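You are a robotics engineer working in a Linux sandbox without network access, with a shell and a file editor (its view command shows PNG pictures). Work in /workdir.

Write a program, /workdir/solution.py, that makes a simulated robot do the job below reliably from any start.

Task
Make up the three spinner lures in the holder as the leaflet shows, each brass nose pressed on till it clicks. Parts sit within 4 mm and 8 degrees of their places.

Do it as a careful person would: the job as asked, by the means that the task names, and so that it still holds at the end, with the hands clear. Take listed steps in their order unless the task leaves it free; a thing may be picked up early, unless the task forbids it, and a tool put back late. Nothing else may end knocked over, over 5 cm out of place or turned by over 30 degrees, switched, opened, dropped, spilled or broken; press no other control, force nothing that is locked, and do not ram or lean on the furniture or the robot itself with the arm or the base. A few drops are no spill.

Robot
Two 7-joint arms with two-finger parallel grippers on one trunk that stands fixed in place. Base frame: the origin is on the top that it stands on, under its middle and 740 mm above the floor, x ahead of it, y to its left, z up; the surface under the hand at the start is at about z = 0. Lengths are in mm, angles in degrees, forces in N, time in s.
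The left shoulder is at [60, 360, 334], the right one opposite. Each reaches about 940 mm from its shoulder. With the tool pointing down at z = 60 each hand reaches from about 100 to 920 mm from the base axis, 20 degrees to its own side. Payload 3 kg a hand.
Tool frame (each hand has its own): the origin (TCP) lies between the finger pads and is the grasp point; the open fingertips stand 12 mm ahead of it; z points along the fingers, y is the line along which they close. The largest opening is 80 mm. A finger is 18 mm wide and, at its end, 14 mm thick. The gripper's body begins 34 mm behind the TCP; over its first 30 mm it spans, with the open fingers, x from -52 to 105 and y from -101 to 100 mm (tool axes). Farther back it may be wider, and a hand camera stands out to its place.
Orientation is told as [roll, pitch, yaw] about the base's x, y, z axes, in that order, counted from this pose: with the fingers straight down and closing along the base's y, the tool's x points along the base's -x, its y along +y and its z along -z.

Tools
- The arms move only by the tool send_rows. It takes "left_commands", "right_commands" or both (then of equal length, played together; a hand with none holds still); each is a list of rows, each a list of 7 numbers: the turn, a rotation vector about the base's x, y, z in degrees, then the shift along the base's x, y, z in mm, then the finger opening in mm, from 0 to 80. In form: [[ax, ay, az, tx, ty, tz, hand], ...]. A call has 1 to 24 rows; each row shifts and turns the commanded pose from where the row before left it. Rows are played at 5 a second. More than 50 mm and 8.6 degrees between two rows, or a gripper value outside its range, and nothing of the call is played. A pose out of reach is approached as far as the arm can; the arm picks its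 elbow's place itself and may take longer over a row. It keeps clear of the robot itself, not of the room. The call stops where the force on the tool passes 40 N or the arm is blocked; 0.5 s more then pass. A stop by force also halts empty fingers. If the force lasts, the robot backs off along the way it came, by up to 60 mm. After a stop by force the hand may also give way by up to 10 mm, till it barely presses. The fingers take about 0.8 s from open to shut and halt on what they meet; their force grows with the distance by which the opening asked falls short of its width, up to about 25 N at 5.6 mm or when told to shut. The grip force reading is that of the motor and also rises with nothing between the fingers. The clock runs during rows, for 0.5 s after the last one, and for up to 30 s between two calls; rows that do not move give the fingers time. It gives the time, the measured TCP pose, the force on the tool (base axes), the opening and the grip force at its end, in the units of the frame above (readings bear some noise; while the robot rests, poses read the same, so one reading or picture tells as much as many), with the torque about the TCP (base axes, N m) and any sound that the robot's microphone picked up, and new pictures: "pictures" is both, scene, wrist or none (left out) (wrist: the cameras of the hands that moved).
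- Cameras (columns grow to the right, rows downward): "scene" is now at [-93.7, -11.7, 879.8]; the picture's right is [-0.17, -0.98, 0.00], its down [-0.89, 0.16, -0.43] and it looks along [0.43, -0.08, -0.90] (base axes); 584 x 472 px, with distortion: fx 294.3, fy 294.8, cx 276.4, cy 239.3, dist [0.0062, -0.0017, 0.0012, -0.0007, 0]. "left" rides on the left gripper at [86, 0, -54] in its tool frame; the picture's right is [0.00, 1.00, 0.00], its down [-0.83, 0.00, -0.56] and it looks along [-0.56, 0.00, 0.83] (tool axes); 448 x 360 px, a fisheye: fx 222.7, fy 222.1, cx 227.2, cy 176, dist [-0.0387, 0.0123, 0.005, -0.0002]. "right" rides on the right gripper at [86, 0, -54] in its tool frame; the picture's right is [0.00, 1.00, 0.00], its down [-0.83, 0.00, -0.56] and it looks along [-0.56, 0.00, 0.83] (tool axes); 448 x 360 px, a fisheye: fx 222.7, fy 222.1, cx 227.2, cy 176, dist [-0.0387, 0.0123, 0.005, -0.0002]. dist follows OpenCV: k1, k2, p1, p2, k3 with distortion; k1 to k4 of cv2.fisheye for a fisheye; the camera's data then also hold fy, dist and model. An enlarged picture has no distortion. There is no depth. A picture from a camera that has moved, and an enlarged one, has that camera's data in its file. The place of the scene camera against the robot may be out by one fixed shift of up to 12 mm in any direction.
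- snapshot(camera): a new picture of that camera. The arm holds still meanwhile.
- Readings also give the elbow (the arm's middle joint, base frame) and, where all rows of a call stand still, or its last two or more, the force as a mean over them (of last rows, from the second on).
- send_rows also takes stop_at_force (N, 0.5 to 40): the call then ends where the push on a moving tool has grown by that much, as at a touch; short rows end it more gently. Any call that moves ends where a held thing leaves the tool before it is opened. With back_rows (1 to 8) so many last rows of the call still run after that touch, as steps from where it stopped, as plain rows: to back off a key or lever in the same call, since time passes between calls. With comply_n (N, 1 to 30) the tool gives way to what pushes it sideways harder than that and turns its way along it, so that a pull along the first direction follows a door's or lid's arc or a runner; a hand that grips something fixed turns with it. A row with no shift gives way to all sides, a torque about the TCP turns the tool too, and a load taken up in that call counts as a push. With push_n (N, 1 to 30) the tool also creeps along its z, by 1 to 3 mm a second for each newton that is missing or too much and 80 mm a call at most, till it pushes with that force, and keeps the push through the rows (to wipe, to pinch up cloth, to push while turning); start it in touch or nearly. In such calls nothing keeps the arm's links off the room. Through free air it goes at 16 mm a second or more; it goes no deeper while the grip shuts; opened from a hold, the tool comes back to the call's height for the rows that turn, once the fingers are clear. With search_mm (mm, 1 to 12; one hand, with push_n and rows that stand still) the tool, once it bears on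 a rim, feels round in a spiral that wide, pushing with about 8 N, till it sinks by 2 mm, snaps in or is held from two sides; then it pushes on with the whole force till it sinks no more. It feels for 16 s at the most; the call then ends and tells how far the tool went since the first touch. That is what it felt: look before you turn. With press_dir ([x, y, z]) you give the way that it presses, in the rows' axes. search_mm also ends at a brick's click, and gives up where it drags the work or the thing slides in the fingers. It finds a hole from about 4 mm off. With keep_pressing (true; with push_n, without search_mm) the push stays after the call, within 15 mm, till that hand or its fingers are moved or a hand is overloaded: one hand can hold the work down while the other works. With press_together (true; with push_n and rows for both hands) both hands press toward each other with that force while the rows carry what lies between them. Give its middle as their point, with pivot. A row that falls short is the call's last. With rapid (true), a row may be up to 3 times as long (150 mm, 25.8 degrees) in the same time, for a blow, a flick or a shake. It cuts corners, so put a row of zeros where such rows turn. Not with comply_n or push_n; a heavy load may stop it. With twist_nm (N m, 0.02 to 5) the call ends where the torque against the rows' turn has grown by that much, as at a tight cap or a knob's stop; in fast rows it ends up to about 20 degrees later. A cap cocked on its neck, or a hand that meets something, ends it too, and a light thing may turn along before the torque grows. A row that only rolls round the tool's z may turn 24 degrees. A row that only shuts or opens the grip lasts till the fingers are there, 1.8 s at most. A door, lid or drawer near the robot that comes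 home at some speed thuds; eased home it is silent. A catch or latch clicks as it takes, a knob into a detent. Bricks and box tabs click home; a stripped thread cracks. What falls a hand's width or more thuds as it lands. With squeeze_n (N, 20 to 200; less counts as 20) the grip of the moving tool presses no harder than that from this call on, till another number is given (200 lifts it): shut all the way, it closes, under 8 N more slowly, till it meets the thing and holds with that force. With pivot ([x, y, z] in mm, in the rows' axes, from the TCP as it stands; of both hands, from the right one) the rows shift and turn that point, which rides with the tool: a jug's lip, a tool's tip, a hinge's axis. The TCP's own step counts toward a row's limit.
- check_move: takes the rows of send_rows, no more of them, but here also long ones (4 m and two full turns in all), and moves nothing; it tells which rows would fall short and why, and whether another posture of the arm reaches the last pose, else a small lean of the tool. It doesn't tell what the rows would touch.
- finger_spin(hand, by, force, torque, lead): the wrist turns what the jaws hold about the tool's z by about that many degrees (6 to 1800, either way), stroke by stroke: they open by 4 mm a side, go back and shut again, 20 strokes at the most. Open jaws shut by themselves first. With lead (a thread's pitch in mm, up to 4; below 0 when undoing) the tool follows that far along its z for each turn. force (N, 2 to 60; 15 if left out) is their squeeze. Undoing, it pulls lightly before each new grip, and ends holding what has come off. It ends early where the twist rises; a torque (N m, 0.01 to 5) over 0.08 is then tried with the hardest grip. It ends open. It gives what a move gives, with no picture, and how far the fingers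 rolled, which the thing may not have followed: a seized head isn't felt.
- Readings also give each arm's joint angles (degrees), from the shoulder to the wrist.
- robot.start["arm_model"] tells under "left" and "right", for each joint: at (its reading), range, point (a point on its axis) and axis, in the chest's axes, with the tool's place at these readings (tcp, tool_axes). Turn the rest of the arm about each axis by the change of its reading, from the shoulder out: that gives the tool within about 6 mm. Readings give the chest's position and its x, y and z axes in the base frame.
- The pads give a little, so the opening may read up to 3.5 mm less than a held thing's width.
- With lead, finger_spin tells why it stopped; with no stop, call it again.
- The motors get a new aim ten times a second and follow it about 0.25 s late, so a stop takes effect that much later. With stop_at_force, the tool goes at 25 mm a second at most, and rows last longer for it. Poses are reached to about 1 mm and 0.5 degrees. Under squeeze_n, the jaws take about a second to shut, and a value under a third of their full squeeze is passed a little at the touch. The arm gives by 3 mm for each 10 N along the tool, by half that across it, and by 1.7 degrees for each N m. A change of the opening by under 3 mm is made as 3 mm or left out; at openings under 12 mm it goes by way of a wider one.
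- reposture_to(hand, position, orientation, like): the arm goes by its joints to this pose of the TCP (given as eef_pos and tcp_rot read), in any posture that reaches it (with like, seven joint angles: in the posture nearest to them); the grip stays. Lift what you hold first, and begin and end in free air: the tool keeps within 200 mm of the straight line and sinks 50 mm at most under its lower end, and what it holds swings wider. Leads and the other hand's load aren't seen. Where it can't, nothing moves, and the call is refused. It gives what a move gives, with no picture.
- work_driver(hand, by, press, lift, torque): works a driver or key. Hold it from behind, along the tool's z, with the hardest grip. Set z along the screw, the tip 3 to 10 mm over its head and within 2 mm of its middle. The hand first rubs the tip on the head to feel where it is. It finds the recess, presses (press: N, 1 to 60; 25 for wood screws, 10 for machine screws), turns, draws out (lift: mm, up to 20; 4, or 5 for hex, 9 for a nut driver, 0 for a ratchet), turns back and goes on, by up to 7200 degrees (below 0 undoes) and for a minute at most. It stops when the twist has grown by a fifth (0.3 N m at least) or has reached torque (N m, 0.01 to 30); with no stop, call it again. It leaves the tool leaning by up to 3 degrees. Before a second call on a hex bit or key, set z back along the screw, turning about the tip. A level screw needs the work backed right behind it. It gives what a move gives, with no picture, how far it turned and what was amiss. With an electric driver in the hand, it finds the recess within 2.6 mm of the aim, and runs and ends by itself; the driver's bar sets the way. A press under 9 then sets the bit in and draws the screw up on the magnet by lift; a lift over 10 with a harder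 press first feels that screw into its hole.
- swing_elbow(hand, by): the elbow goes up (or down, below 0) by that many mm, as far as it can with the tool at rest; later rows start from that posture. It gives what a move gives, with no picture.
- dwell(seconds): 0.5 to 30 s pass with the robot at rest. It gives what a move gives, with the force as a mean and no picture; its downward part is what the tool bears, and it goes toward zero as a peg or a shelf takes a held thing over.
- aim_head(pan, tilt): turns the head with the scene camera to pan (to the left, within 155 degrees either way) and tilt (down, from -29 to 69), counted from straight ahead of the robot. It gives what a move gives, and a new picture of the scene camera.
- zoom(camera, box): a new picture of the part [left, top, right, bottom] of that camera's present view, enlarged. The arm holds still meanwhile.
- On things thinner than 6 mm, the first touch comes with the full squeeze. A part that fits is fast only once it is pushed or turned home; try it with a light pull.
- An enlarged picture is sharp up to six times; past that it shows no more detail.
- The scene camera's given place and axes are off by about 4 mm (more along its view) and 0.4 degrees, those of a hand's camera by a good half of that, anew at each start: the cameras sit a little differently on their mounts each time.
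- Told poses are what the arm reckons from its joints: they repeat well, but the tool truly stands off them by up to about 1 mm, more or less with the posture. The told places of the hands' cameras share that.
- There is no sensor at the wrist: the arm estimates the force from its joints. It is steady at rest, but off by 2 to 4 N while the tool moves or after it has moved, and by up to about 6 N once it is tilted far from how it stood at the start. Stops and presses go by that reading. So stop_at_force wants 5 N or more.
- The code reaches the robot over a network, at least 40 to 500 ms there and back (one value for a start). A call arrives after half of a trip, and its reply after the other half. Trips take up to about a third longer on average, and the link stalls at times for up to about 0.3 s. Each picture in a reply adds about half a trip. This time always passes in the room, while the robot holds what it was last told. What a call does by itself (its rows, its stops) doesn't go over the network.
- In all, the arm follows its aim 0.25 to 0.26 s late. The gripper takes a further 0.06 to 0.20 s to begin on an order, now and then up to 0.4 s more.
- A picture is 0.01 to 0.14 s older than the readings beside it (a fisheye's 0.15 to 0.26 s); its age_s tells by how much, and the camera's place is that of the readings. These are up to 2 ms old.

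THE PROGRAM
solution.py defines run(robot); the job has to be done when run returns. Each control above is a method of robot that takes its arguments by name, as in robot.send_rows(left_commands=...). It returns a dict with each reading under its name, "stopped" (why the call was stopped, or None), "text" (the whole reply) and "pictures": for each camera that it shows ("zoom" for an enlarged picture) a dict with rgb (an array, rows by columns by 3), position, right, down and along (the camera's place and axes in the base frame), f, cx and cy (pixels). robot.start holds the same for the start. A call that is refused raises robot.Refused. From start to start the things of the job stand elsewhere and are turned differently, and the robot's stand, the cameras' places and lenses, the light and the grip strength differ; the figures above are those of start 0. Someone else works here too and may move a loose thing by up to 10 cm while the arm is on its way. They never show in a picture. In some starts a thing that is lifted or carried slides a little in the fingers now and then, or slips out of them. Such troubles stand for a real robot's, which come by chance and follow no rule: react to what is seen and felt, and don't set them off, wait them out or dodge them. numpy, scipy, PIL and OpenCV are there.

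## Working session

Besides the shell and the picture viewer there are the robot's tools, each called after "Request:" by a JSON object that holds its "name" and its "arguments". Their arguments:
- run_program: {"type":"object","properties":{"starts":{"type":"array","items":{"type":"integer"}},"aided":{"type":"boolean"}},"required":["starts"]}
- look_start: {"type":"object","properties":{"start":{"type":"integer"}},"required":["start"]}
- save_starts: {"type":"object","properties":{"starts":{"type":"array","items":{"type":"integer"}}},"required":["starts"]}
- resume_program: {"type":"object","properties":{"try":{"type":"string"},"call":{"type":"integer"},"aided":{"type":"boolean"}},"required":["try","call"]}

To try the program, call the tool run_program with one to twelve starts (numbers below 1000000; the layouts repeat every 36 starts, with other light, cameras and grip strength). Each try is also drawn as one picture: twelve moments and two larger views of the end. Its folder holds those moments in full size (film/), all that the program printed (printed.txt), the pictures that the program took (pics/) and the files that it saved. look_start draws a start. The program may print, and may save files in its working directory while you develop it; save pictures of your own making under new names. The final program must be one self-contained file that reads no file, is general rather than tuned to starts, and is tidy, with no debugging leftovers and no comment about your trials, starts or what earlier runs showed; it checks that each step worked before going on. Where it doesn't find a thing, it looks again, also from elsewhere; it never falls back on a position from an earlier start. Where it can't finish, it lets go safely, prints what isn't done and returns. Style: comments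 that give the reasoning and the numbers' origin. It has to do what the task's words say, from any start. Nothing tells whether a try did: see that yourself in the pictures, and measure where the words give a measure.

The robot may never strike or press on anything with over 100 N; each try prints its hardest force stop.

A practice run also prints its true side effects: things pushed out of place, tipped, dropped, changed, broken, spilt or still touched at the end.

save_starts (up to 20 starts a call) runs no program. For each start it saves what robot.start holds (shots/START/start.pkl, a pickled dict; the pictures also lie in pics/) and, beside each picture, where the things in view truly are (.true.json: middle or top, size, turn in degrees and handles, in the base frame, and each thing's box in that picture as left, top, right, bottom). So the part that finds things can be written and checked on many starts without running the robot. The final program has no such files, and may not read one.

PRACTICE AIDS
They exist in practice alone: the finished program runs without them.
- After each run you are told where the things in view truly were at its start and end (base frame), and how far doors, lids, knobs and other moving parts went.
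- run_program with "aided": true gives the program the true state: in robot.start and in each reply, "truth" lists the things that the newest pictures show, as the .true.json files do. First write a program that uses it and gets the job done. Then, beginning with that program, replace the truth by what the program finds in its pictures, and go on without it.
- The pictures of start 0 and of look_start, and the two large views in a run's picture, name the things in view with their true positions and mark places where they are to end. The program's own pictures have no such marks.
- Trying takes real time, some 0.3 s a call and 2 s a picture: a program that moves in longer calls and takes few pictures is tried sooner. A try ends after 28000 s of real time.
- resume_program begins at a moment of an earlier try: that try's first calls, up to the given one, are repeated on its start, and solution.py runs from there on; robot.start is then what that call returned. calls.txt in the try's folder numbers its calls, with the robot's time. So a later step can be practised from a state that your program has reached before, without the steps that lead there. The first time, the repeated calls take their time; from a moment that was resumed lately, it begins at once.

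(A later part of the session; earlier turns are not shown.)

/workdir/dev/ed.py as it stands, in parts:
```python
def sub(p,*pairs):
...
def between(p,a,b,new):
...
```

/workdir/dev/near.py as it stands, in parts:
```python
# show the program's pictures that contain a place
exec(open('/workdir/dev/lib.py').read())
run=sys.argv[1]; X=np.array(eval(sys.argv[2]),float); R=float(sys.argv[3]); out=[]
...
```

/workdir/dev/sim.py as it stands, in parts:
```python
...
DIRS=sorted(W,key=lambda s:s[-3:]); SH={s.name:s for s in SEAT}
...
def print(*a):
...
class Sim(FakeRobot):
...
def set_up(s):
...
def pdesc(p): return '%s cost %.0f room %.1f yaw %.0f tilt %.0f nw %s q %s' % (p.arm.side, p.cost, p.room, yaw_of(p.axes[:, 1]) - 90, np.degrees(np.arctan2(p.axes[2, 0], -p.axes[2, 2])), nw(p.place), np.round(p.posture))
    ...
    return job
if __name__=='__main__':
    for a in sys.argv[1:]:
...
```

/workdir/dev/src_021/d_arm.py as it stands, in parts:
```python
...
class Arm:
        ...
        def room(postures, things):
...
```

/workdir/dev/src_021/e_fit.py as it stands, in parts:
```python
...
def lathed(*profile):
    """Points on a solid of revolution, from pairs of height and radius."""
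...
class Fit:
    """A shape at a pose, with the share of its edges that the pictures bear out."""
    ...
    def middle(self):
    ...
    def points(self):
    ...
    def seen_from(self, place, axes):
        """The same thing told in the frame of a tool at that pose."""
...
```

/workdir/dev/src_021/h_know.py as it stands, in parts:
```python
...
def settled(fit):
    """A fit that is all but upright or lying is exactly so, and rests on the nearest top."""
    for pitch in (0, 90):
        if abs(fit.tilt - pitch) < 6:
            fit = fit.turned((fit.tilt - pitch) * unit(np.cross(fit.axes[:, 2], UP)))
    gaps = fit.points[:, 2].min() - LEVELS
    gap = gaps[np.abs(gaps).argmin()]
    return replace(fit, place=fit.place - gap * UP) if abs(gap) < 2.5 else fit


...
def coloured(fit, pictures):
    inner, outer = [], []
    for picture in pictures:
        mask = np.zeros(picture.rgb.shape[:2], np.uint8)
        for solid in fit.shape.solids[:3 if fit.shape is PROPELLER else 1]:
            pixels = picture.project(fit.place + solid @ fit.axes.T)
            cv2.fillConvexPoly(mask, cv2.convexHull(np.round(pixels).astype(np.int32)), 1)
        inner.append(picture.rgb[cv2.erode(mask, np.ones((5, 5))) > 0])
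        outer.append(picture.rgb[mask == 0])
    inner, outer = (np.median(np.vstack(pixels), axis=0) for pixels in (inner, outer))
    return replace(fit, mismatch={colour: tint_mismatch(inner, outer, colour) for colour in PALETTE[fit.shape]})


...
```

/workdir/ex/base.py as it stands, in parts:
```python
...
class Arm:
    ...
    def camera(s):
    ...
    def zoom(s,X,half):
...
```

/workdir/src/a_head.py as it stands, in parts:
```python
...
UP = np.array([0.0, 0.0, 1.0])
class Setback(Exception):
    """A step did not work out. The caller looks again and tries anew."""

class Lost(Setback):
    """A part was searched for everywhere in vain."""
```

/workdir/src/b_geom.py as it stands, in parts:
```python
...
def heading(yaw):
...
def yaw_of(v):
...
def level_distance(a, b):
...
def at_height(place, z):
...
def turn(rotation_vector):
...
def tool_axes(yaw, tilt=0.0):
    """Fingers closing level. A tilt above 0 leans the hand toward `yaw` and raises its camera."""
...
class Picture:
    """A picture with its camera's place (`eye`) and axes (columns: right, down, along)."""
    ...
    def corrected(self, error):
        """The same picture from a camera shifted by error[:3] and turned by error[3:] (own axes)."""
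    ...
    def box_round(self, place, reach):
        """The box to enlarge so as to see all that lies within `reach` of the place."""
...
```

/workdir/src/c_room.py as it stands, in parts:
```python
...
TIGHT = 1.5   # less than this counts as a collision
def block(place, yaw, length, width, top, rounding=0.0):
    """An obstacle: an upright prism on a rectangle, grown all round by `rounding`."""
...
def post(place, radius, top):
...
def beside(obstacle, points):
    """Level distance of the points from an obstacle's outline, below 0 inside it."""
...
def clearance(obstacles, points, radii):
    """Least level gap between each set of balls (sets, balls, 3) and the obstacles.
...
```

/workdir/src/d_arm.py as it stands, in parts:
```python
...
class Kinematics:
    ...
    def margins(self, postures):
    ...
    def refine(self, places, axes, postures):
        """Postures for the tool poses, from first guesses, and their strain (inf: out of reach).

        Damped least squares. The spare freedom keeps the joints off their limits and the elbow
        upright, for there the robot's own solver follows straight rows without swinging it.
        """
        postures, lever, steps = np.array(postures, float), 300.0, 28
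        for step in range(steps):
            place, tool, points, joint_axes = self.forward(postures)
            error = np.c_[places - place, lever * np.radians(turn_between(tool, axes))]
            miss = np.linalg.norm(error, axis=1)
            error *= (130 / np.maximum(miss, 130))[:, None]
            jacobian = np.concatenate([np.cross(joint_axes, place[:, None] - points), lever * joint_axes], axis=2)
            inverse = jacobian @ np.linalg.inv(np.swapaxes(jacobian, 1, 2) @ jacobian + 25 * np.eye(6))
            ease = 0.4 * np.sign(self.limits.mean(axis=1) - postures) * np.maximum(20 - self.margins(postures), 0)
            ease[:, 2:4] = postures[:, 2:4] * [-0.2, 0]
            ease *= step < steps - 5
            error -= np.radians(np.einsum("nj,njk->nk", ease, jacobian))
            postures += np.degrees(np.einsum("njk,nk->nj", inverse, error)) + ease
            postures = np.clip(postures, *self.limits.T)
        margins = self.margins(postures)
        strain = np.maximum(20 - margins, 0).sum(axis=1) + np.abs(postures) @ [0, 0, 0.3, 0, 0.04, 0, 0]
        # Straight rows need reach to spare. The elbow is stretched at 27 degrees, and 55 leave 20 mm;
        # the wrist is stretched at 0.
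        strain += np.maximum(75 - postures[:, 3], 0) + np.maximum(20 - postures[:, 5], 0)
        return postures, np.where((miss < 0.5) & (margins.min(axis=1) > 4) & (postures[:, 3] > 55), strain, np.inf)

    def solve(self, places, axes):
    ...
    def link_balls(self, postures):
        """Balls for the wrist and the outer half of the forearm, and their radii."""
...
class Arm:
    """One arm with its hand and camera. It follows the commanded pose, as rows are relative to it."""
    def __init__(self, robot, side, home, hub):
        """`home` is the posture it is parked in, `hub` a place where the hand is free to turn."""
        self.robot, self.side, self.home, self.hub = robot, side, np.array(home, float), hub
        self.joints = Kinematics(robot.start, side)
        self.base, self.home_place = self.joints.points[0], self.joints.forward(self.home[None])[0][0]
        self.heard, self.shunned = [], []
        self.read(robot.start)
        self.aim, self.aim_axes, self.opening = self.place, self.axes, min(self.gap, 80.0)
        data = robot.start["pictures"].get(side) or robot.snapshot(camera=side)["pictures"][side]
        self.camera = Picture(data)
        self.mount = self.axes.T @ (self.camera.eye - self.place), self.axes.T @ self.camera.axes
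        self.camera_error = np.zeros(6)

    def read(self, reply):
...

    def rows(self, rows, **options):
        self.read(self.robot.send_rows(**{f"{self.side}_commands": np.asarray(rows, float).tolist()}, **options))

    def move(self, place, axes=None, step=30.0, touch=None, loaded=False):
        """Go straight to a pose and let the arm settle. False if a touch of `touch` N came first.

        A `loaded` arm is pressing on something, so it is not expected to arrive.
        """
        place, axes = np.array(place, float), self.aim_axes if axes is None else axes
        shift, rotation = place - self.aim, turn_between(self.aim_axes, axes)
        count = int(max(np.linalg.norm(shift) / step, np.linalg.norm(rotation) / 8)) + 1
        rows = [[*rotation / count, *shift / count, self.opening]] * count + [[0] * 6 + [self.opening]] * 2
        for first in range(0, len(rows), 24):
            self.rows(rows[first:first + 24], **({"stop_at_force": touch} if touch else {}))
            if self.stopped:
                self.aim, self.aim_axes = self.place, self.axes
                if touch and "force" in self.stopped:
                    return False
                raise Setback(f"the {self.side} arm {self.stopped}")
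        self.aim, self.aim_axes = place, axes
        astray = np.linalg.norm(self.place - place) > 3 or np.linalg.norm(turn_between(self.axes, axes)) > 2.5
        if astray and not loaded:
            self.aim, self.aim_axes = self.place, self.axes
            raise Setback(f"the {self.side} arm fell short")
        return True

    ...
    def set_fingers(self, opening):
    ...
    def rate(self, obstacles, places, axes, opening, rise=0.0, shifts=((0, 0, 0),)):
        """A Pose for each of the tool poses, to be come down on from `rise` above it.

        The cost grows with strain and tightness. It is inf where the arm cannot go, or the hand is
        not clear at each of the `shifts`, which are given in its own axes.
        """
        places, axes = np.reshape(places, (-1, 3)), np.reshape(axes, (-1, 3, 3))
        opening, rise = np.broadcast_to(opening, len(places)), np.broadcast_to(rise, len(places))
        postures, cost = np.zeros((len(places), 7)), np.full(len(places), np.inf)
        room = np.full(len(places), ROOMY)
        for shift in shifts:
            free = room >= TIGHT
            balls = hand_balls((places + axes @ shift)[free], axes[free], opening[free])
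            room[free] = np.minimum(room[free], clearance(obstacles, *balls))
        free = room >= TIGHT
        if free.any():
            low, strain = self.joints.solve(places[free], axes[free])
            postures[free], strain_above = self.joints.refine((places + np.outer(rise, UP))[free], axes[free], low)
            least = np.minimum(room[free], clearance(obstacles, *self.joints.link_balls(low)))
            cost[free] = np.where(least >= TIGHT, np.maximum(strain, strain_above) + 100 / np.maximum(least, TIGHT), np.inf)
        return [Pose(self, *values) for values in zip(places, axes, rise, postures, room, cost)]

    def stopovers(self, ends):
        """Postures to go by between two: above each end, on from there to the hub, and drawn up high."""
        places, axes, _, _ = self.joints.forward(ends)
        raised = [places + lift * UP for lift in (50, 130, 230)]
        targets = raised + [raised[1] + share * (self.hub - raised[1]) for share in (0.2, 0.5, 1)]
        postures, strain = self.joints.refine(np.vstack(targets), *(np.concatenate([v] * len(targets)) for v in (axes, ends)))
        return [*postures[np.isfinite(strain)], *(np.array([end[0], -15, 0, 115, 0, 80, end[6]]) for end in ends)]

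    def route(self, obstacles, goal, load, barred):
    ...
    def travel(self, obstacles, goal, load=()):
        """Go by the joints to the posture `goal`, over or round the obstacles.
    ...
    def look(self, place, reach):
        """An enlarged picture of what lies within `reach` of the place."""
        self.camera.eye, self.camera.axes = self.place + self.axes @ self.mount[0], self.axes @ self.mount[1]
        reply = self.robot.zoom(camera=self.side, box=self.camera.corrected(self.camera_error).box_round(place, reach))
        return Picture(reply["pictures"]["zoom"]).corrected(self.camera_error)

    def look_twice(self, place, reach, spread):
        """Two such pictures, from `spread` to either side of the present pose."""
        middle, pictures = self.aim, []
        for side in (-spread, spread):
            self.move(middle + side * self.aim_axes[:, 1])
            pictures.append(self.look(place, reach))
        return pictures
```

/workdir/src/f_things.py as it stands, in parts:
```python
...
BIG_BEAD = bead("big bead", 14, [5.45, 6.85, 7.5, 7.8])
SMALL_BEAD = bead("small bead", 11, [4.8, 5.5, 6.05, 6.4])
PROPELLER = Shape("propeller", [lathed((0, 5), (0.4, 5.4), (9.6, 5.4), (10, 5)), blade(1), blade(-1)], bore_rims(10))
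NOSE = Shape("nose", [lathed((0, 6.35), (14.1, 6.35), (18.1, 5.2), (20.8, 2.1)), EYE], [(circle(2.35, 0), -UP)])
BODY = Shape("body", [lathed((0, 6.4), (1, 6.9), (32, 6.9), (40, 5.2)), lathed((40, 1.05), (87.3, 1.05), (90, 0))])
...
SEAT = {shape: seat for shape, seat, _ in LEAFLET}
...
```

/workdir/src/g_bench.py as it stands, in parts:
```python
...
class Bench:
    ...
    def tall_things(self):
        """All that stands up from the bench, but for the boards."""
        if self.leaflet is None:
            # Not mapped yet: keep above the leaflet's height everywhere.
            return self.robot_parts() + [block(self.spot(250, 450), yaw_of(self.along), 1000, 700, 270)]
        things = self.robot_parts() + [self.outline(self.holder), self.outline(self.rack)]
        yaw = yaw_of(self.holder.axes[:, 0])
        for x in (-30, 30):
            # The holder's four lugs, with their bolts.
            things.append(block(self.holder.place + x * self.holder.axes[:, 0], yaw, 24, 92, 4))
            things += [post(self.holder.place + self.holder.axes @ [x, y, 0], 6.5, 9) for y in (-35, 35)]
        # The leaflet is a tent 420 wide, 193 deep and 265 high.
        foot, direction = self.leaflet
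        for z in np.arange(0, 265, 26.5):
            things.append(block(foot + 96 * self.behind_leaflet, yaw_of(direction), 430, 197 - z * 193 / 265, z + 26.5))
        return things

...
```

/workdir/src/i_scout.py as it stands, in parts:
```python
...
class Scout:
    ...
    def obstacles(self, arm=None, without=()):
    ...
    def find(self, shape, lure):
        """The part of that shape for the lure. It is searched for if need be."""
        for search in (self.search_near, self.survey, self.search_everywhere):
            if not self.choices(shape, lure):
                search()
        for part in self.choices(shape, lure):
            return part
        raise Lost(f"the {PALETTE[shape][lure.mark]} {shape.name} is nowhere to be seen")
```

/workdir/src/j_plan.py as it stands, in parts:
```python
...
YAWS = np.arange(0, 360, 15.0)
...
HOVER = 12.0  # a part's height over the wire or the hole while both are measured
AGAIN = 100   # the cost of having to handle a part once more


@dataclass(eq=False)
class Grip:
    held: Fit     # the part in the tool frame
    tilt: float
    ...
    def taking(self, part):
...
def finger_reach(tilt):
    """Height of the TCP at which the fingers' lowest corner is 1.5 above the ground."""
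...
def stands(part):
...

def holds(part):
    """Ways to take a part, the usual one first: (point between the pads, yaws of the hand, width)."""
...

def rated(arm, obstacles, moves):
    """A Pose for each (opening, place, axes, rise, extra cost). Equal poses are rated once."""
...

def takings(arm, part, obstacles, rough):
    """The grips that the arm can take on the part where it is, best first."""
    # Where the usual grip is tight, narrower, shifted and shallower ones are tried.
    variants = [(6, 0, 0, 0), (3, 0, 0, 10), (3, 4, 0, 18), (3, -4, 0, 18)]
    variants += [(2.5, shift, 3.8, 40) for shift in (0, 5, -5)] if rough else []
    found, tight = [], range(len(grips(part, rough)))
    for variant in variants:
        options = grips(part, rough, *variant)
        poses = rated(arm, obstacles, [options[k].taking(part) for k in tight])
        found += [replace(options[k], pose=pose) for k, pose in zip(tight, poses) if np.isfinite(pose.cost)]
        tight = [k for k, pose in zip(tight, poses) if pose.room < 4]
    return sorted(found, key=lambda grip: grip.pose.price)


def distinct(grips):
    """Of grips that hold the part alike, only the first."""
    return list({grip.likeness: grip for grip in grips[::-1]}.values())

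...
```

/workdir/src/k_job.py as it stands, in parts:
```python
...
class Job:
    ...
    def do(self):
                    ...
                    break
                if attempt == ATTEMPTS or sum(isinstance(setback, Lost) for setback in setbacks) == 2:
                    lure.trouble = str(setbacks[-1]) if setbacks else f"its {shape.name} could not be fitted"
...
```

```bash
cd /workdir; cp -r src dev/src_022; cat > /tmp/e.py <<'E'
import sys; sys.path.insert(0,'/workdir/dev')
from ed import *
sub('a_head.py',('''class Lost(Setback):
    """A part was searched for everywhere in vain."""
''','''class Slipped(Setback):
    """A part has left the fingers."""


class Hopeless(Setback):
    """Trying once more is unlikely to help."""
'''))
sub('d_arm.py',
('''        return postures, np.where((miss < 0.5) & (margins.min(axis=1) > 4) & (postures[:, 3] > 55), strain, np.inf)
''','''        sound = (margins.min(axis=1) > 4) & (np.abs(postures[:, 2]) < 45) & (postures[:, 3] > 55) & (postures[:, 5] > 10)
        return postures, np.where((miss < 0.5) & sound, strain, np.inf)
'''),
('''        self.heard, self.shunned = [], []
''','''        self.heard, self.shunned, self.trail = [], [], []
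'''),
('''    def rows(self, rows, **options):
''','''    def halt(self):
        """After a stop the robot takes the measured pose for the commanded one."""
        self.aim, self.aim_axes = self.place, self.axes
        if "left the tool" in (self.stopped or ""):
            raise Slipped("the part has slipped from the fingers")

    def rows(self, rows, **options):
'''),
('''                self.aim, self.aim_axes = self.place, self.axes
                if touch and''','''                self.halt()
                if touch and'''),
('''            self.aim, self.aim_axes = self.place, self.axes
            raise Setback(f"the {self.side} arm fell short")''','''            self.halt()
            raise Setback(f"the {self.side} arm fell short")'''),
('''            self.aim, self.aim_axes = self.place, self.axes
            raise Setback(f"the {self.side} arm {self.stopped or 'fell short'}")
        self.aim, self.aim_axes = place, axes
''','''            self.halt()
            raise Setback(f"the {self.side} arm {self.stopped or 'fell short'}")
        self.aim, self.aim_axes, self.trail = place, axes, [*self.trail[-5:], posture]
'''),
('''            least = np.minimum(room[free], clearance(obstacles, *self.joints.link_balls(low)))
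            cost[free] = np.where(least >= TIGHT, np.maximum(strain, strain_above) + 100 / np.maximum(least, TIGHT), np.inf)
''','''            links, radii = self.joints.link_balls(low)
            least = np.minimum(room[free], clearance(obstacles, links, radii))
            # The robot may refuse to bring its wrist within some 230 of the other arm's shoulder.
            crowding = np.maximum(235 - level_distance(links.T, self.base * [1, -1, 1]).min(axis=0), 0)
            strain = np.maximum(strain, strain_above) + 1.5 * crowding
            cost[free] = np.where(least >= TIGHT, strain + 100 / np.maximum(least, TIGHT), np.inf)
'''),
('''        """Postures to go by between two: above each end, on from there to the hub, and drawn up high."""''',
 '''        """Postures to go by between two: above each end, on to the hub, drawn up high, and the way it came."""'''),
('''        return [*postures[np.isfinite(strain)], *(np.array([end[0], -15, 0, 115, 0, 80, end[6]]) for end in ends)]
''','''        drawn_up = [np.array([end[0], -15, 0, 115, 0, 80, end[6]]) for end in ends]
        return [*postures[np.isfinite(strain)], *drawn_up, *self.trail]
'''),
('''        """An enlarged picture of what lies within `reach` of the place."""
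        self.camera.eye, self.camera.axes = self.place + self.axes @ self.mount[0], self.axes @ self.mount[1]
        reply = self.robot.zoom(camera=self.side, box=self.camera.corrected(self.camera_error).box_round(place, reach))
        return Picture(reply["pictures"]["zoom"]).corrected(self.camera_error)
''','''        """An enlarged picture of what lies within `reach` of the place.

        The camera's place is reckoned from the tool's, so that eye and hand share their error. The
        place told with a picture wanders against the tool by up to 3 mm from posture to posture.
        """
        self.camera.eye, self.camera.axes = self.place + self.axes @ self.mount[0], self.axes @ self.mount[1]
        reply = self.robot.zoom(camera=self.side, box=self.camera.corrected(self.camera_error).box_round(place, reach))
        picture = Picture(reply["pictures"]["zoom"])
        picture.eye, picture.axes = self.camera.eye, self.camera.axes
        return picture.corrected(self.camera_error)
'''))
sub('g_bench.py',('[x, y, 0], 6.5, 9) for y','[x, y, 0], 5, 6.5) for y'))
sub('h_know.py',
('''    for pitch in (0, 90):
        if abs(fit.tilt - pitch) < 6:''','''    for pitch in (0, 90):
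        # The outline of a bead tells its tilt only to some 10 degrees.
        if abs(fit.tilt - pitch) < {BODY: 6, NOSE: 8}.get(fit.shape, 14):'''),
('''        inner.append(picture.rgb[cv2.erode(mask, np.ones((5, 5))) > 0])
        outer.append(picture.rgb[mask == 0])
    inner, outer = (np.median(np.vstack(pixels), axis=0) for pixels in (inner, outer))
''','''        inner.append(picture.rgb[cv2.erode(mask, np.ones((5, 5))) > 0])
        outer.append(picture.rgb[mask == 0])
    grey = [[128, 128, 128]]  # stands in where the part lies outside the pictures
    inner, outer = (np.median(np.vstack([*pixels, grey]), axis=0) for pixels in (inner, outer))
'''))
between('j_plan.py','def holds(part):','def rated(','''def holds(part, rough):
    """Ways to take a part: (point between the pads, yaw of the hand, width, cost).

    For threading it is held by its sides alone. If `rough`, any pinch will do that shifts it.
    """
    def closing(point, direction, width, cost):
        return [(point, yaw_of(direction) + side, width, cost) for side in (90, -90)]

    shape, bore = part.shape, part.axes[:, 2]
    if not (rough or stands(part)):
        return []
    if shape is PROPELLER:
        # By the hub's sides, its ends or the blades' tips, whichever lie about level.
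        ways = [way for k, width, cost in ((1, 10.8, 0), (2, 10, 15), (0, 42.6, 35))[:3 if rough else 1]
                if abs(part.axes[2, k]) < 0.6 for way in closing(part.middle, part.axes[:, k], width, cost)]
    else:
        # A lying nose is taken near its shoulder, so that its foot stands out beyond the fingers.
        height, width = {BODY: (68, 2.1), NOSE: (7 if stands(part) else 11.5, 12.7), BIG_BEAD: (7, 15.6), SMALL_BEAD: (5.5, 12.8)}[shape]
        point, length = part.place + height * bore, shape.points[:, 2].max()
        if part.tilt < 1:
            return [(point, yaw, width, 0) for yaw in YAWS]
        ways = closing(point, np.cross(UP, bore), width, 0)
        if rough and shape is not BODY and abs(bore[2]) < 0.45:
            ways += closing(part.place + length / 2 * bore, bore, length, 15)
    if rough and shape is not BODY:
        # Taken askew, a part turns square to the pads or stays caught between its corners.
        for yaw in yaw_of(part.axes[:, 0] if shape is PROPELLER else bore) + YAWS:
            width = 2 * np.abs((part.points - part.middle) @ heading(yaw + 90)).max()
            ways.append((part.middle, yaw, width, 35 + 0.6 * width))
    return ways


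def grips(part, rough, play=6, shift=0, rise=0, only=None):
    """The grips on a part for threading it or, if `rough`, for shifting it.

    `play` is left beside the part; the fingers are moved by `shift` along their pads and up by
    `rise`. `only` picks some out by their numbers.
    """
    ground, found = max(part.points[:, 2].min(), 0), []
    tilts = (-30, -24, -12, 0, 12, 24, 36, 45, 50) if rough else (-24, -12, 0, 12, 24)
    ways = list(itertools.product(holds(part, rough), tilts))
    for (point, yaw, width, cost), tilt in ways if only is None else [ways[k] for k in only]:
        z = max(point[2], ground + finger_reach(tilt))
        # The pads' lowest corner is to stay under a part that lies low.
        back = max(12 * np.sin(np.radians(tilt)) - 9 * np.cos(np.radians(tilt)), 0) * (z > point[2])
        held = part.seen_from(at_height(point, z + rise) + (back + shift) * heading(yaw), tool_axes(yaw, tilt))
        # How far the pads, 18 wide and ending 12 ahead of the TCP, reach over the part's core.
        x, _, z = (held.place + CORES[part.shape] @ held.axes.T).T
        depth = np.minimum(9 - np.abs(x), 12 - z).max()
        cost += 0.3 * abs(tilt) + 3 * (6 - play) + 1.5 * abs(shift) + 2 * rise + 8 * max(4 - depth, 0)
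        found.append(Grip(held, tilt, max(width + 2 * play, 13), width, cost if depth > 0.9 else np.inf))
    return found


''')
between('j_plan.py','def takings(','def distinct(','''def takings(arm, part, obstacles, rough):
    """The grips that the arm can take on the part where it is, best first."""
    # Where the usual grip is tight, narrower and shifted ones are tried; for shifting a part also
    # shallow ones that pass over the holder's lugs or its bolts.
    variants = [(6, 0, 0), (3, 0, 0), (3, 4, 0), (3, -4, 0)]
    variants += [(2, shift, rise) for rise in (0, 3.8, 6.3) for shift in (0, 3.5, -3.5, 7, -7)] if rough else []
    found, tight = [], range(len(grips(part, rough)))
    for variant in variants:
        options = [(k, grip) for k, grip in zip(tight, grips(part, rough, *variant, only=tight)) if np.isfinite(grip.cost)]
        poses = rated(arm, obstacles, [grip.taking(part) for _, grip in options])
        found += [replace(grip, pose=pose) for (_, grip), pose in zip(options, poses) if np.isfinite(pose.cost)]
        # No variant gains more than 10 mm.
        tight = sorted(set(tight) - {k for (k, _), pose in zip(options, poses) if not -9 < pose.room < 4})
    return sorted(found, key=lambda grip: grip.pose.price)


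''')
sub('j_plan.py',('''AGAIN = 100   # the cost of having to handle a part once more
''','''AGAIN = 100   # the cost of having to handle a part once more

# Pads that reach over a part's core meet its sides at less than 25 degrees, and do not squirt it out.
CORES = {BODY: lathed((58, 0), (78, 0)), NOSE: lathed((2, 2.6), (12, 2.6)), PROPELLER: lathed((1, 2.2), (9, 2.2)),
         BIG_BEAD: lathed((2.5, 3.2), (11.5, 3.2)), SMALL_BEAD: lathed((1.7, 2.6), (9.3, 2.6))}
'''))
E
python /tmp/e.py; sed -n '/^def clearance/,/^def covered/p' src/c_room.py | head -30
```

```text
def clearance(obstacles, points, radii):
    """Least level gap between each set of balls (sets, balls, 3) and the obstacles.

    Heights are known far better than outlines, so whatever a ball passes over by more than the
    arm's 1.2 mm of error does not count. Nothing overhangs: a pose that is clear can always be
    reached and left straight up and down.
    """
    if len(points) == 0:
        return np.zeros(0)
    radii = np.broadcast_to(radii, points.shape[1])
    underside = points[..., 2] - radii - 1.2
    lowest = underside.min(axis=1)
    gaps = np.where(lowest < 0, -ROOMY, ROOMY)
    middles = points[:, ::7].mean(axis=1)
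    spreads = (level_distance(points.T, middles.T[:, None]).T + radii).max(axis=1)
    for obstacle in obstacles:
        near = np.flatnonzero((gaps >= 0) & (lowest < obstacle[-1]) & (beside(obstacle, middles) < spreads + gaps))
        if len(near):
            sets, balls = np.nonzero(underside[near] < obstacle[-1])
            found = beside(obstacle, points[near[sets], balls]) - radii[balls]
            gaps[near] = np.minimum(gaps[near], np.minimum.reduceat(found, np.searchsorted(sets, range(len(near)))))
    return gaps


def covered_by(obstacles, place):
```

```bash
cd /workdir; cat > /tmp/e.py <<'E'
import sys; sys.path.insert(0,'/workdir/dev')
from ed import *
sub('j_plan.py',('''        # No variant gains more than 10 mm.
        tight = sorted(set(tight) - {k for (k, _), pose in zip(options, poses) if not -9 < pose.room < 4})
''','''        tight = sorted(set(tight) - {k for (k, _), pose in zip(options, poses) if pose.room >= 4})
'''))
sub('i_scout.py',('raise Lost(','raise Hopeless('))
sub('k_job.py',('isinstance(setback, Lost)','isinstance(setback, Hopeless)'))
E
python /tmp/e.py; cat > dev/reach.py <<'E'
# which parts near the holder / mast can be gripped at all
exec(open('/workdir/dev/sim.py').read().split("if __name__")[0])
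def setup(i,stage):
    global R
    R=Sim(DIRS[i],0); job=R.job=Job(R); sc=job.scout; sc.set_up(); sc.unsure=[]
    sc.parts=[p for p in R.parts if p.shape is BODY] if stage==0 else []
    for l in sc.lures:
        for sh in list(SEAT)[:stage]: l.parts[sh]=Fit(sh,at_height(l.hole,SEAT[sh]),job.bench.holder.axes)
    return job
def sample(job,rng,zone):
    b=job.bench
    while True:
        sh=[BIG_BEAD,SMALL_BEAD,PROPELLER,NOSE][rng.integers(4)]; lying=sh is NOSE or rng.random()<.15
        X=b.holder.place+b.holder.axes@[rng.uniform(-100,100),rng.uniform(-55,55),0] if zone=='H' else rng.uniform(55,130)*heading(yaw_of(b.inward+b.along)+rng.uniform(-60,60))
        f=Fit(sh,X,turn(rng.uniform(0,360)*UP)@turn([0,90*lying,0] if sh is not PROPELLER else [90*lying,0,0])); f=replace(f,place=f.place-f.points[:,2].min()*UP)
        things=b.obstacles()
        if zone=='M': things=[t for t in things if t[-1] not in(105,70)]+[post((0,0),50,45)]
        if min(beside(t,f.points).min() for t in things)>1: return f
if __name__=='__main__':
    i,stage,zone,n=int(sys.argv[1]),int(sys.argv[2]),sys.argv[3],int(sys.argv[4]); job=setup(i,stage); rng=np.random.default_rng(i); sc=job.scout; H=job.bench.holder; prices=[]
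    for k in range(n):
        f=sample(job,rng,zone); t=time.process_time()
        found=sorted((g for a in sc.arms for g in takings(a,f,sc.obstacles(a),True)),key=lambda g:g.pose.price); g=found and found[0]; prices.append(g.pose.price if g else 999)
        h=f.seen_from(H.place,H.axes) if zone=='H' else f
        if prices[-1]>90: builtins.print(f.shape.name,np.round(h.middle[:2]),'r%.0f'%np.hypot(*f.middle[:2])*(zone=='M'),'tilt %.0f dir %.0f'%(f.tilt,yaw_of(h.axes[:,0 if f.shape is PROPELLER else 2])%360),len(found),g and ('open %.0f own %.0f '%(g.opening,g.cost)+pdesc(g.pose).split(' nw')[0]),'%.1fs'%(time.process_time()-t))
    builtins.print(np.sort(prices).round())
E
(python dev/reach.py 3 0 H 60 > /tmp/1.txt &  python dev/reach.py 8 1 H 60 > /tmp/2.txt; wait); cat /tmp/1.txt /tmp/2.txt
```

```text
propeller [48. 50.]  tilt 0 dir 147 17 open 43 own 80 left cost 112 room 3.3 yaw 42 tilt 0 2.1s
small bead [ 7. 41.]  tilt 90 dir 248 9 open 17 own 90 left cost 109 room 5.5 yaw 38 tilt 0 2.2s
nose [  5. -42.]  tilt 90 dir 226 48 open 25 own 81 left cost 108 room 3.8 yaw 31 tilt -0 2.6s
nose [-1. 44.]  tilt 90 dir 233 6 open 25 own 95 left cost 109 room 7.7 yaw 38 tilt -0 1.9s
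[  9.   9.   9.   9.  10.  11.  11.  12.  12.  13.  14.  15.  15.  15.  17.  20.  20.  22.  23.  24.  25.  26.  29.  30.  32.  33.  35.  35.  38.  39.  39.  41.  41.
  42.  43.  44.  45.  46.  48.  48.  49.  49.  50.  53.  54.  54.  54.  61.  63.  64.  64.  70.  73.  80.  85.  88. 108. 109. 109. 112.]
nose [-70.  46.]  tilt 90 dir 153 10 open 27 own 70 right cost 109 room 4.9 yaw -12 tilt -24 2.4s
propeller [-68.  46.]  tilt 0 dir 336 11 open 45 own 62 right cost 118 room 4.3 yaw -24 tilt -24 2.1s
propeller [-55. -48.]  tilt 0 dir 301 26 open 39 own 77 left cost 94 room 6.2 yaw -239 tilt -24 2.2s
nose [ 96. -14.]  tilt 90 dir 26 7 open 25 own 84 left cost 108 room 4.5 yaw -138 tilt -24 2.2s
small bead [-90. -10.]  tilt 0 dir 194 0 [] 1.5s
nose [ 8. 40.]  tilt 90 dir 95 1 open 17 own 98 left cost 163 room 2.9 yaw -40 tilt -30 1.7s
big bead [90. -4.]  tilt 0 dir 194 1 open 20 own 56 left cost 96 room 2.6 yaw 45 tilt 45 1.8s
nose [-74. -35.]  tilt 90 dir 188 12 open 33 own 89 left cost 113 room 4.7 yaw -247 tilt -24 1.8s
nose [-91.  12.]  tilt 90 dir 81 1 open 31 own 54 left cost 146 room 1.6 yaw 36 tilt -24 2.0s
big bead [  6. -35.]  tilt 0 dir 194 2 open 20 own 47 left cost 114 room 1.5 yaw -225 tilt -24 1.5s
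nose [-58.  38.]  tilt 90 dir 158 0 [] 1.6s
big bead [ 67. -34.]  tilt 0 dir 194 0 [] 1.8s
small bead [-98.  -6.]  tilt 90 dir 112 7 open 15 own 62 left cost 94 room 3.4 yaw -112 tilt 36 2.1s
small bead [-56.  43.]  tilt 0 dir 194 2 open 17 own 30 right cost 90 room 2.4 yaw -15 tilt -24 2.1s
propeller [-90. -24.]  tilt 0 dir 267 5 open 29 own 84 left cost 129 room 2.5 yaw -257 tilt -24 2.2s
small bead [ 3. 42.]  tilt 0 dir 194 7 open 17 own 49 left cost 93 room 5.3 yaw -45 tilt -24 1.9s
propeller [-54.  50.]  tilt 0 dir 87 0 [] 2.3s
[ 14.  14.  17.  19.  19.  21.  23.  23.  29.  30.  31.  32.  35.  36.  38.  38.  39.  46.  47.  48.  49.  52.  52.  53.  57.  59.  60.  62.  62.  65.  68.  68.  73.
  74.  74.  75.  75.  75.  77.  78.  79.  80.  90.  90.  93.  94.  94.  96. 108. 109. 113. 114. 118. 129. 146. 163. 999. 999. 999. 999.]
```

```bash
cd /workdir; (python dev/reach.py 3 0 M 40 > /tmp/1.txt &  python dev/reach.py 8 0 M 40 > /tmp/2.txt; wait); cat /tmp/1.txt /tmp/2.txt; grep -n -E "propeller|PRINT" runs/022_start197/log.txt | sed 's/  */ /g' | cut -c1-220 | head -40
```

```text
big bead [91.  2.] r91 tilt 90 dir 58 2 open 22 own 106 left cost 131 room 4.4 yaw -2 tilt 45 2.3s
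propeller [86.  7.] r87 tilt 90 dir 155 0 [] 1.7s
small bead [ 39. -67.] r77 tilt 0 dir 0 1 open 17 own 34 right cost 98 room 2.3 yaw -240 tilt -30 1.7s
propeller [54. 57.] r79 tilt 0 dir 211 1 open 29 own 88 left cost 143 room 2.6 yaw -119 tilt -30 1.3s
propeller [97. 39.] r104 tilt 0 dir 295 0 [] 2.1s
small bead [84. -4.] r85 tilt 0 dir 0 0 [] 1.6s
propeller [ 58. -65.] r87 tilt 90 dir 70 4 open 44 own 70 right cost 106 room 6.9 yaw -245 tilt -30 2.0s
propeller [55. 22.] r59 tilt 0 dir 133 0 [] 1.6s
propeller [108. -26.] r111 tilt 0 dir 137 0 [] 1.7s
propeller [ 80. -26.] r84 tilt 0 dir 125 0 [] 1.7s
big bead [74. -3.] r74 tilt 0 dir 0 0 [] 2.1s
nose [69. 21.] r72 tilt 90 dir 114 0 [] 1.4s
propeller [ 64. -47.] r80 tilt 0 dir 335 0 [] 1.8s
small bead [ 59. -29.] r66 tilt 0 dir 0 0 [] 1.6s
big bead [68. 31.] r75 tilt 0 dir 0 0 [] 1.8s
small bead [67. -8.] r67 tilt 0 dir 0 0 [] 1.6s
propeller [91. 33.] r97 tilt 0 dir 316 0 [] 1.9s
nose [90.  4.] r90 tilt 90 dir 240 0 [] 1.9s
small bead [ 81. -25.] r84 tilt 0 dir 0 0 [] 1.5s
small bead [67. -2.] r67 tilt 0 dir 0 0 [] 1.5s
propeller [52. 55.] r76 tilt 0 dir 76 0 [] 1.5s
small bead [66. 16.] r68 tilt 0 dir 0 0 [] 1.5s
[ 15.  15.  16.  23.  28.  29.  32.  36.  40.  43.  43.  44.  51.  58.  77.  85.  87.  87.  98. 106. 131. 143. 999. 999. 999. 999. 999. 999. 999. 999. 999. 999. 999.
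 999. 999. 999. 999. 999. 999. 999.]
propeller [65. 45.] r79 tilt 0 dir 313 0 [] 2.0s
small bead [ 85. -23.] r88 tilt 0 dir 0 0 [] 1.9s
propeller [ 59. -46.] r74 tilt 0 dir 70 0 [] 2.0s
small bead [ 76. -42.] r87 tilt 0 dir 0 0 [] 1.7s
small bead [ 61. -23.] r65 tilt 0 dir 0 0 [] 1.5s
big bead [102. -43.] r111 tilt 0 dir 0 0 [] 1.4s
small bead [89.  2.] r89 tilt 0 dir 0 0 [] 1.2s
propeller [ 57. -32.] r65 tilt 0 dir 23 0 [] 1.2s
nose [95.  2.] r95 tilt 90 dir 25 0 [] 1.4s
small bead [ 71. -35.] r79 tilt 0 dir 0 0 [] 1.2s
propeller [ 62. -51.] r81 tilt 0 dir 172 1 open 43 own 96 right cost 169 room 1.9 yaw -248 tilt -30 2.0s
small bead [85. 24.] r88 tilt 0 dir 0 0 [] 1.7s
nose [95. 40.] r103 tilt 90 dir 356 14 open 35 own 76 right cost 108 room 3.2 yaw -124 tilt -30 2.4s
big bead [61.  8.] r62 tilt 0 dir 0 0 [] 1.7s
propeller [ 36. -57.] r67 tilt 0 dir 28 0 [] 1.6s
nose [ 42. -83.] r94 tilt 90 dir 244 2 open 41 own 61 right cost 95 room 7.1 yaw -236 tilt -30 1.6s
big bead [ 47. -43.] r64 tilt 0 dir 0 0 [] 1.9s
small bead [109. -58.] r123 tilt 0 dir 0 1 open 17 own 62 right cost 90 room 3.8 yaw 15 tilt 45 1.9s
small bead [ 39. -48.] r62 tilt 0 dir 0 0 [] 1.7s
propeller [67. -9.] r68 tilt 0 dir 289 0 [] 1.7s
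big bead [58. 32.] r66 tilt 90 dir 127 0 [] 2.2s
nose [110.  41.] r118 tilt 90 dir 170 36 open 27 own 70 right cost 95 room 4.4 yaw -160 tilt -24 2.7s
[ 15.  17.  18.  22.  24.  29.  36.  39.  43.  48.  60.  61.  65.  72.  81.  82.  87.  89.  90.  95.  95. 108. 169. 999. 999. 999. 999. 999. 999. 999. 999. 999. 999.
 999. 999. 999. 999. 999. 999. 999.]
11:[79 109s] inspect left nw [173. 89.] gold propeller share 0.82 at [180.16 58.09 12. ] tilt 0.0 yaw 61 | ('gold propeller', array([0.16, 0.09, 0. ]), 0) 5s
12:[84 118s] inspect left nw [ 56. 110.] gold propeller share 0.85 at [116.09 -38.73 0. ] tilt 0.0 yaw -100 | ('gold propeller', array([0.09, 0.27, 0. ]), 0) 4s
20:[121 190s] inspect right nw [ 5. 461.] silver propeller share 0.73 at [ 329.83 -311.55 0. ] tilt 0.0 yaw 97 | ('silver propeller', array([0.83, 0.45, 0. ]), 0) 6s
28:[156 257s] PRINT moving the brass nose away from the holder
34:[187 320s] PRINT moving the orange big bead away from the holder
42:[205 352s] PRINT the big bead is no longer where it was
45:[213 362s] PRINT moving the brass nose away from the holder
62:[282 481s] PRINT yellow lure: yellow body in place
74:[318 527s] PRINT green lure: green body in place
86:[354 574s] PRINT blue lure: blue body in place
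98:[390 629s] PRINT yellow lure: red big bead in place
115:[442 707s] PRINT green lure: orange big bead in place
126:[476 758s] PRINT blue lure: pink big bead in place
128:[485 774s] inspect left nw [ 55. 109.] gold propeller share 0.89 at [116.35 -38.81 0. ] tilt 0.0 yaw 78 | ('gold propeller', array([0.35, 0.19, 0. ]), 0) 2s
130:[485 774s] drag gold propeller share 0.89 at [116.35 -38.81 0. ] tilt 0.0 yaw 78 | ('gold propeller', array([0.35, 0.19, 0. ]), 0) by [55. 0. 0.] left cost 37 room 9.2 yaw -180 tilt -24 at [113.04 -38.68 24.62] q [ 7
137:[504 811s] PRINT the propeller is no longer where it was
139:[515 829s] inspect left nw [168. 86.] gold propeller share 0.83 at [180.44 58.48 12. ] tilt 0.0 yaw -119 | ('gold propeller', array([0.44, 0.48, 0. ]), 0) 2s
141:[515 829s] pick propeller 16.8 left cost 61 room 3.6 yaw -119 tilt 12 at [182.39 61.97 27.11] q [ 67. 4. 1. 163. -26. 22. -27.]
145:[532 852s] in hand gold propeller share 0.79 at [ 304.33 -176.42 107.72] tilt 0.3 yaw -45 | ('gold propeller', array([ 0.3 , 0.59, -0.28]), 0) moved [-0.06 0.18 0.36] gap 10.6 fitted
147:[543 869s] upright gold propeller share 0.66 at [ 304.61 -175.39 61.03] tilt 0.8 yaw -45 | ('gold propeller', array([-0.46, 0.63, 1.02]), 0)
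148:[543 869s] PRINT yellow lure: gold propeller in place
150:[552 881s] inspect right nw [ 13. 454.] silver propeller share 0.81 at [ 330.45 -311.39 0. ] tilt 0.0 yaw 98 | ('silver propeller', array([1.45, 0.61, 0. ]), 0) 3s
152:[552 881s] pick propeller 22.8 right cost 36 room 8.4 yaw -82 tilt 24 at [ 330.45 -311.39 16.12] q [ 8. 3. -0. 168. 71. 25. 21.]
156:[560 897s] PRINT no arm finds a way there
159:[572 919s] inspect right nw [-30. 616.] silver propeller share 0.73 at [ 414.03 -456.47 0. ] tilt 0.0 yaw 165 | ('silver propeller', array([ 0.03, -0.47, 0. ]), 0) 3s
161:[572 919s] pick propeller 22.8 right cost 10 room 15.0 yaw -195 tilt -12 at [ 414.03 -456.47 15.11] q [ -15. 12. 0. 153. -0. 27. -180.]
165:[589 941s] in hand silver propeller share 0.76 at [ 346.53 -218.77 107.95] tilt 0.8 yaw 136 | ('silver propeller', array([ 0.58, 0.18, -0.05]), 0) moved [-0.09 -0.23 -0.44] gap 10.6 fitted
167:[598 956s] upright silver propeller share 0.67 at [ 347.14 -220.14 61.15] tilt 1.0 yaw 135 | ('silver propeller', array([ 1.17, -1.22, 1.15]), 0)
168:[598 956s] PRINT green lure: silver propeller in place
170:[610 973s] inspect left nw [ 56. 110.] gold propeller share 0.82 at [117.96 -38.66 0. ] tilt 0.0 yaw 80 | ('gold propeller', array([-0.04, 0.34, 0. ]), 0) 4s
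172:[621 996s] inspect right nw [ 56. 111.] gold propeller share 0.80 at [118.13 -38.75 0. ] tilt 0.0 yaw 79 | ('gold propeller', array([0.13, 0.25, 0. ]), 0) 2s
174:[621 996s] pick propeller 47.6 right cost 91 room 5.1 yaw -191 tilt -24 at [123.05 -39.67 19.92] q [ 76. 7. -0. 160. 61. 28. -152.]
175:[627 1009s] PRINT the fingers closed to 0.0 mm in taking the propeller
177:[639 1030s] inspect left nw [ 56. 111.] gold propeller share 0.82 at [112.42 -37.33 0. ] tilt 0.0 yaw 72 | ('gold propeller', array([ 0.42, -0.33, 0. ]), 0) 3s
179:[639 1030s] drag gold propeller share 0.82 at [112.42 -37.33 0. ] tilt 0.0 yaw 72 | ('gold propeller', array([ 0.42, -0.33, 0. ]), 0) by [55. 0. 0.] left cost 45 room 5.3 yaw -180 tilt -24 at [109.12 -37.2 24.62] q [
186:[658 1067s] PRINT the propeller is no longer where it was
188:[672 1089s] inspect left nw [ 53. 104.] gold propeller share 0.83 at [111.05 -37.15 0. ] tilt 0.0 yaw -107 | ('gold propeller', array([ 0.05, -0.15, 0. ]), 0) 5s
190:[683 1111s] inspect right nw [ 52. 105.] gold propeller share 0.80 at [111.87 -37.37 0. ] tilt 0.0 yaw 71 | ('gold propeller', array([ 0.87, -0.37, 0. ]), 0) 3s
192:[683 1111s] drag gold propeller share 0.80 at [111.87 -37.37 0. ] tilt 0.0 yaw 71 | ('gold propeller', array([ 0.87, -0.37, 0. ]), 0) by [55. 0. 0.] right cost 52 room 4.8 yaw -180 tilt -24 at [108.57 -37.24 24.62] q
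199:[698 1143s] PRINT the propeller is no longer where it was
```

```bash
cd /workdir; cp solution.py /tmp/keep.py; cat src/a_head.py src/b_geom.py src/c_room.py src/d_arm.py > solution.py; cat >> solution.py <<'E'
def run(robot):
    L=Arm(robot,'left',[32,-42,0,135,0,87,0],np.array([300,100,250.])); Rr=Arm(robot,'right',[-60,-10,0,125,0,65,0],np.array([480,-300,250.]))
    obst=[post((0,0),52,70),block((-15,0),0,160,42,105,6),post((0,0),22,1200),post((60,360),95,420),post((60,-360),95,420),block((450,-150),0,500,600,100),block((650,0),-45,500,250,270),block((100,0),0,400,500,20)]
    for a in (L,Rr):
        a.move(at_height(a.place,400),step=45); a.set_fingers(30); a.travel(obst,a.home)
    for arm,places in ((L,[(150,150,-135),(30,170,-100),(170,60,-160)]),):
        for x,y,yaw in places:
            opts=arm.rate(obst,[(x,y,z) for z in (60,80) for t in (40,30,20)],[tool_axes(yaw+180,t) for z in (60,80) for t in (40,30,20)],30)+arm.rate(obst,[(x,y,z) for z in (130,150) for t in (-24,)],[tool_axes(yaw,t) for z in (130,150) for t in (-24,)],30)
            print([round(p.cost) if np.isfinite(p.cost) else None for p in opts])
            for group in (opts[:6],opts[6:]):
                p=min(group,key=lambda p:p.cost)
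                if np.isfinite(p.cost):
                    try: arm.travel(obst,p.posture); robot.snapshot(camera='left'); arm.look(np.array([10,0,55.]),95)
                    except Setback as e: print(e)
    r=robot.aim_head(pan=30,tilt=62); arm.look(np.array([10,0,55.]),95)
    L.travel(obst,L.home)
E
```

```text
(no output)
```

Request:
{"name": "run_program", "arguments": {"starts": [55], "aided": true}}

```text
start 55: the program ran to its end; ended at 25 s after 16 calls; force stops 0; side effects: none; picture: runs/024_start55/film.png
truly, at the start (base frame, mm): yellow lure body middle [504.0, -189.0, 49.0], turned -46.0 degrees; big red bead middle [270.0, -259.0, 7.0], turned 171.0 degrees; gold propeller middle [369.0, -76.0, 5.0], turned 78.0 degrees; small black bead middle [431.0, -32.0, 6.0], turned -44.0 degrees; green lure body middle [432.0, -114.0, 49.0], turned -46.0 degrees; big orange bead middle [223.0, -195.0, 7.0], turned 20.0 degrees; silver propeller middle [622.0, -284.0, 5.0], turned -11.0 degrees; small white bead middle [465.0, -403.0, 18.0], turned -176.0 degrees; blue lure body middle [468.0, -151.0, 49.0], turned -46.0 degrees; big pink bead middle [576.0, -475.0, 7.0], turned -122.0 degrees; gold propeller middle [295.0, 134.0, 5.0], turned 72.0 degrees; brass nose middle [584.0, -172.0, 7.0], turned -81.0 degrees; brass nose middle [321.0, -256.0, 7.0], turned 88.0 degrees; brass nose middle [453.0, -231.0, 7.0], turned -154.0 degrees; leaflet middle [655.0, -28.0, 133.0], turned -49.0 degrees; bead board middle [486.0, -391.0, 9.0], turned -33.0 degrees
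truly, at the end (base frame, mm): yellow lure body middle [504.0, -189.0, 49.0], turned -46.0 degrees; big red bead middle [270.0, -259.0, 7.0], turned 171.0 degrees; gold propeller middle [369.0, -76.0, 5.0], turned 78.0 degrees; green lure body middle [432.0, -114.0, 49.0], turned -46.0 degrees; big orange bead middle [223.0, -195.0, 7.0], turned 20.0 degrees; silver propeller middle [622.0, -284.0, 5.0], turned -11.0 degrees; small white bead middle [465.0, -403.0, 18.0], turned -176.0 degrees; blue lure body middle [468.0, -151.0, 49.0], turned -46.0 degrees; big pink bead middle [576.0, -475.0, 7.0], turned -122.0 degrees; gold propeller middle [295.0, 134.0, 5.0], turned 72.0 degrees; small yellow bead middle [59.0, -8.0, 6.0], turned -30.0 degrees; brass nose middle [584.0, -172.0, 7.0], turned -81.0 degrees; brass nose middle [321.0, -256.0, 7.0], turned 88.0 degrees; brass nose middle [453.0, -231.0, 7.0], turned -154.0 degrees
[None, None, None, None, None, None, None, None]
[None, None, None, None, None, None, None, None]
[None, None, None, None, None, None, 20, 21]
```

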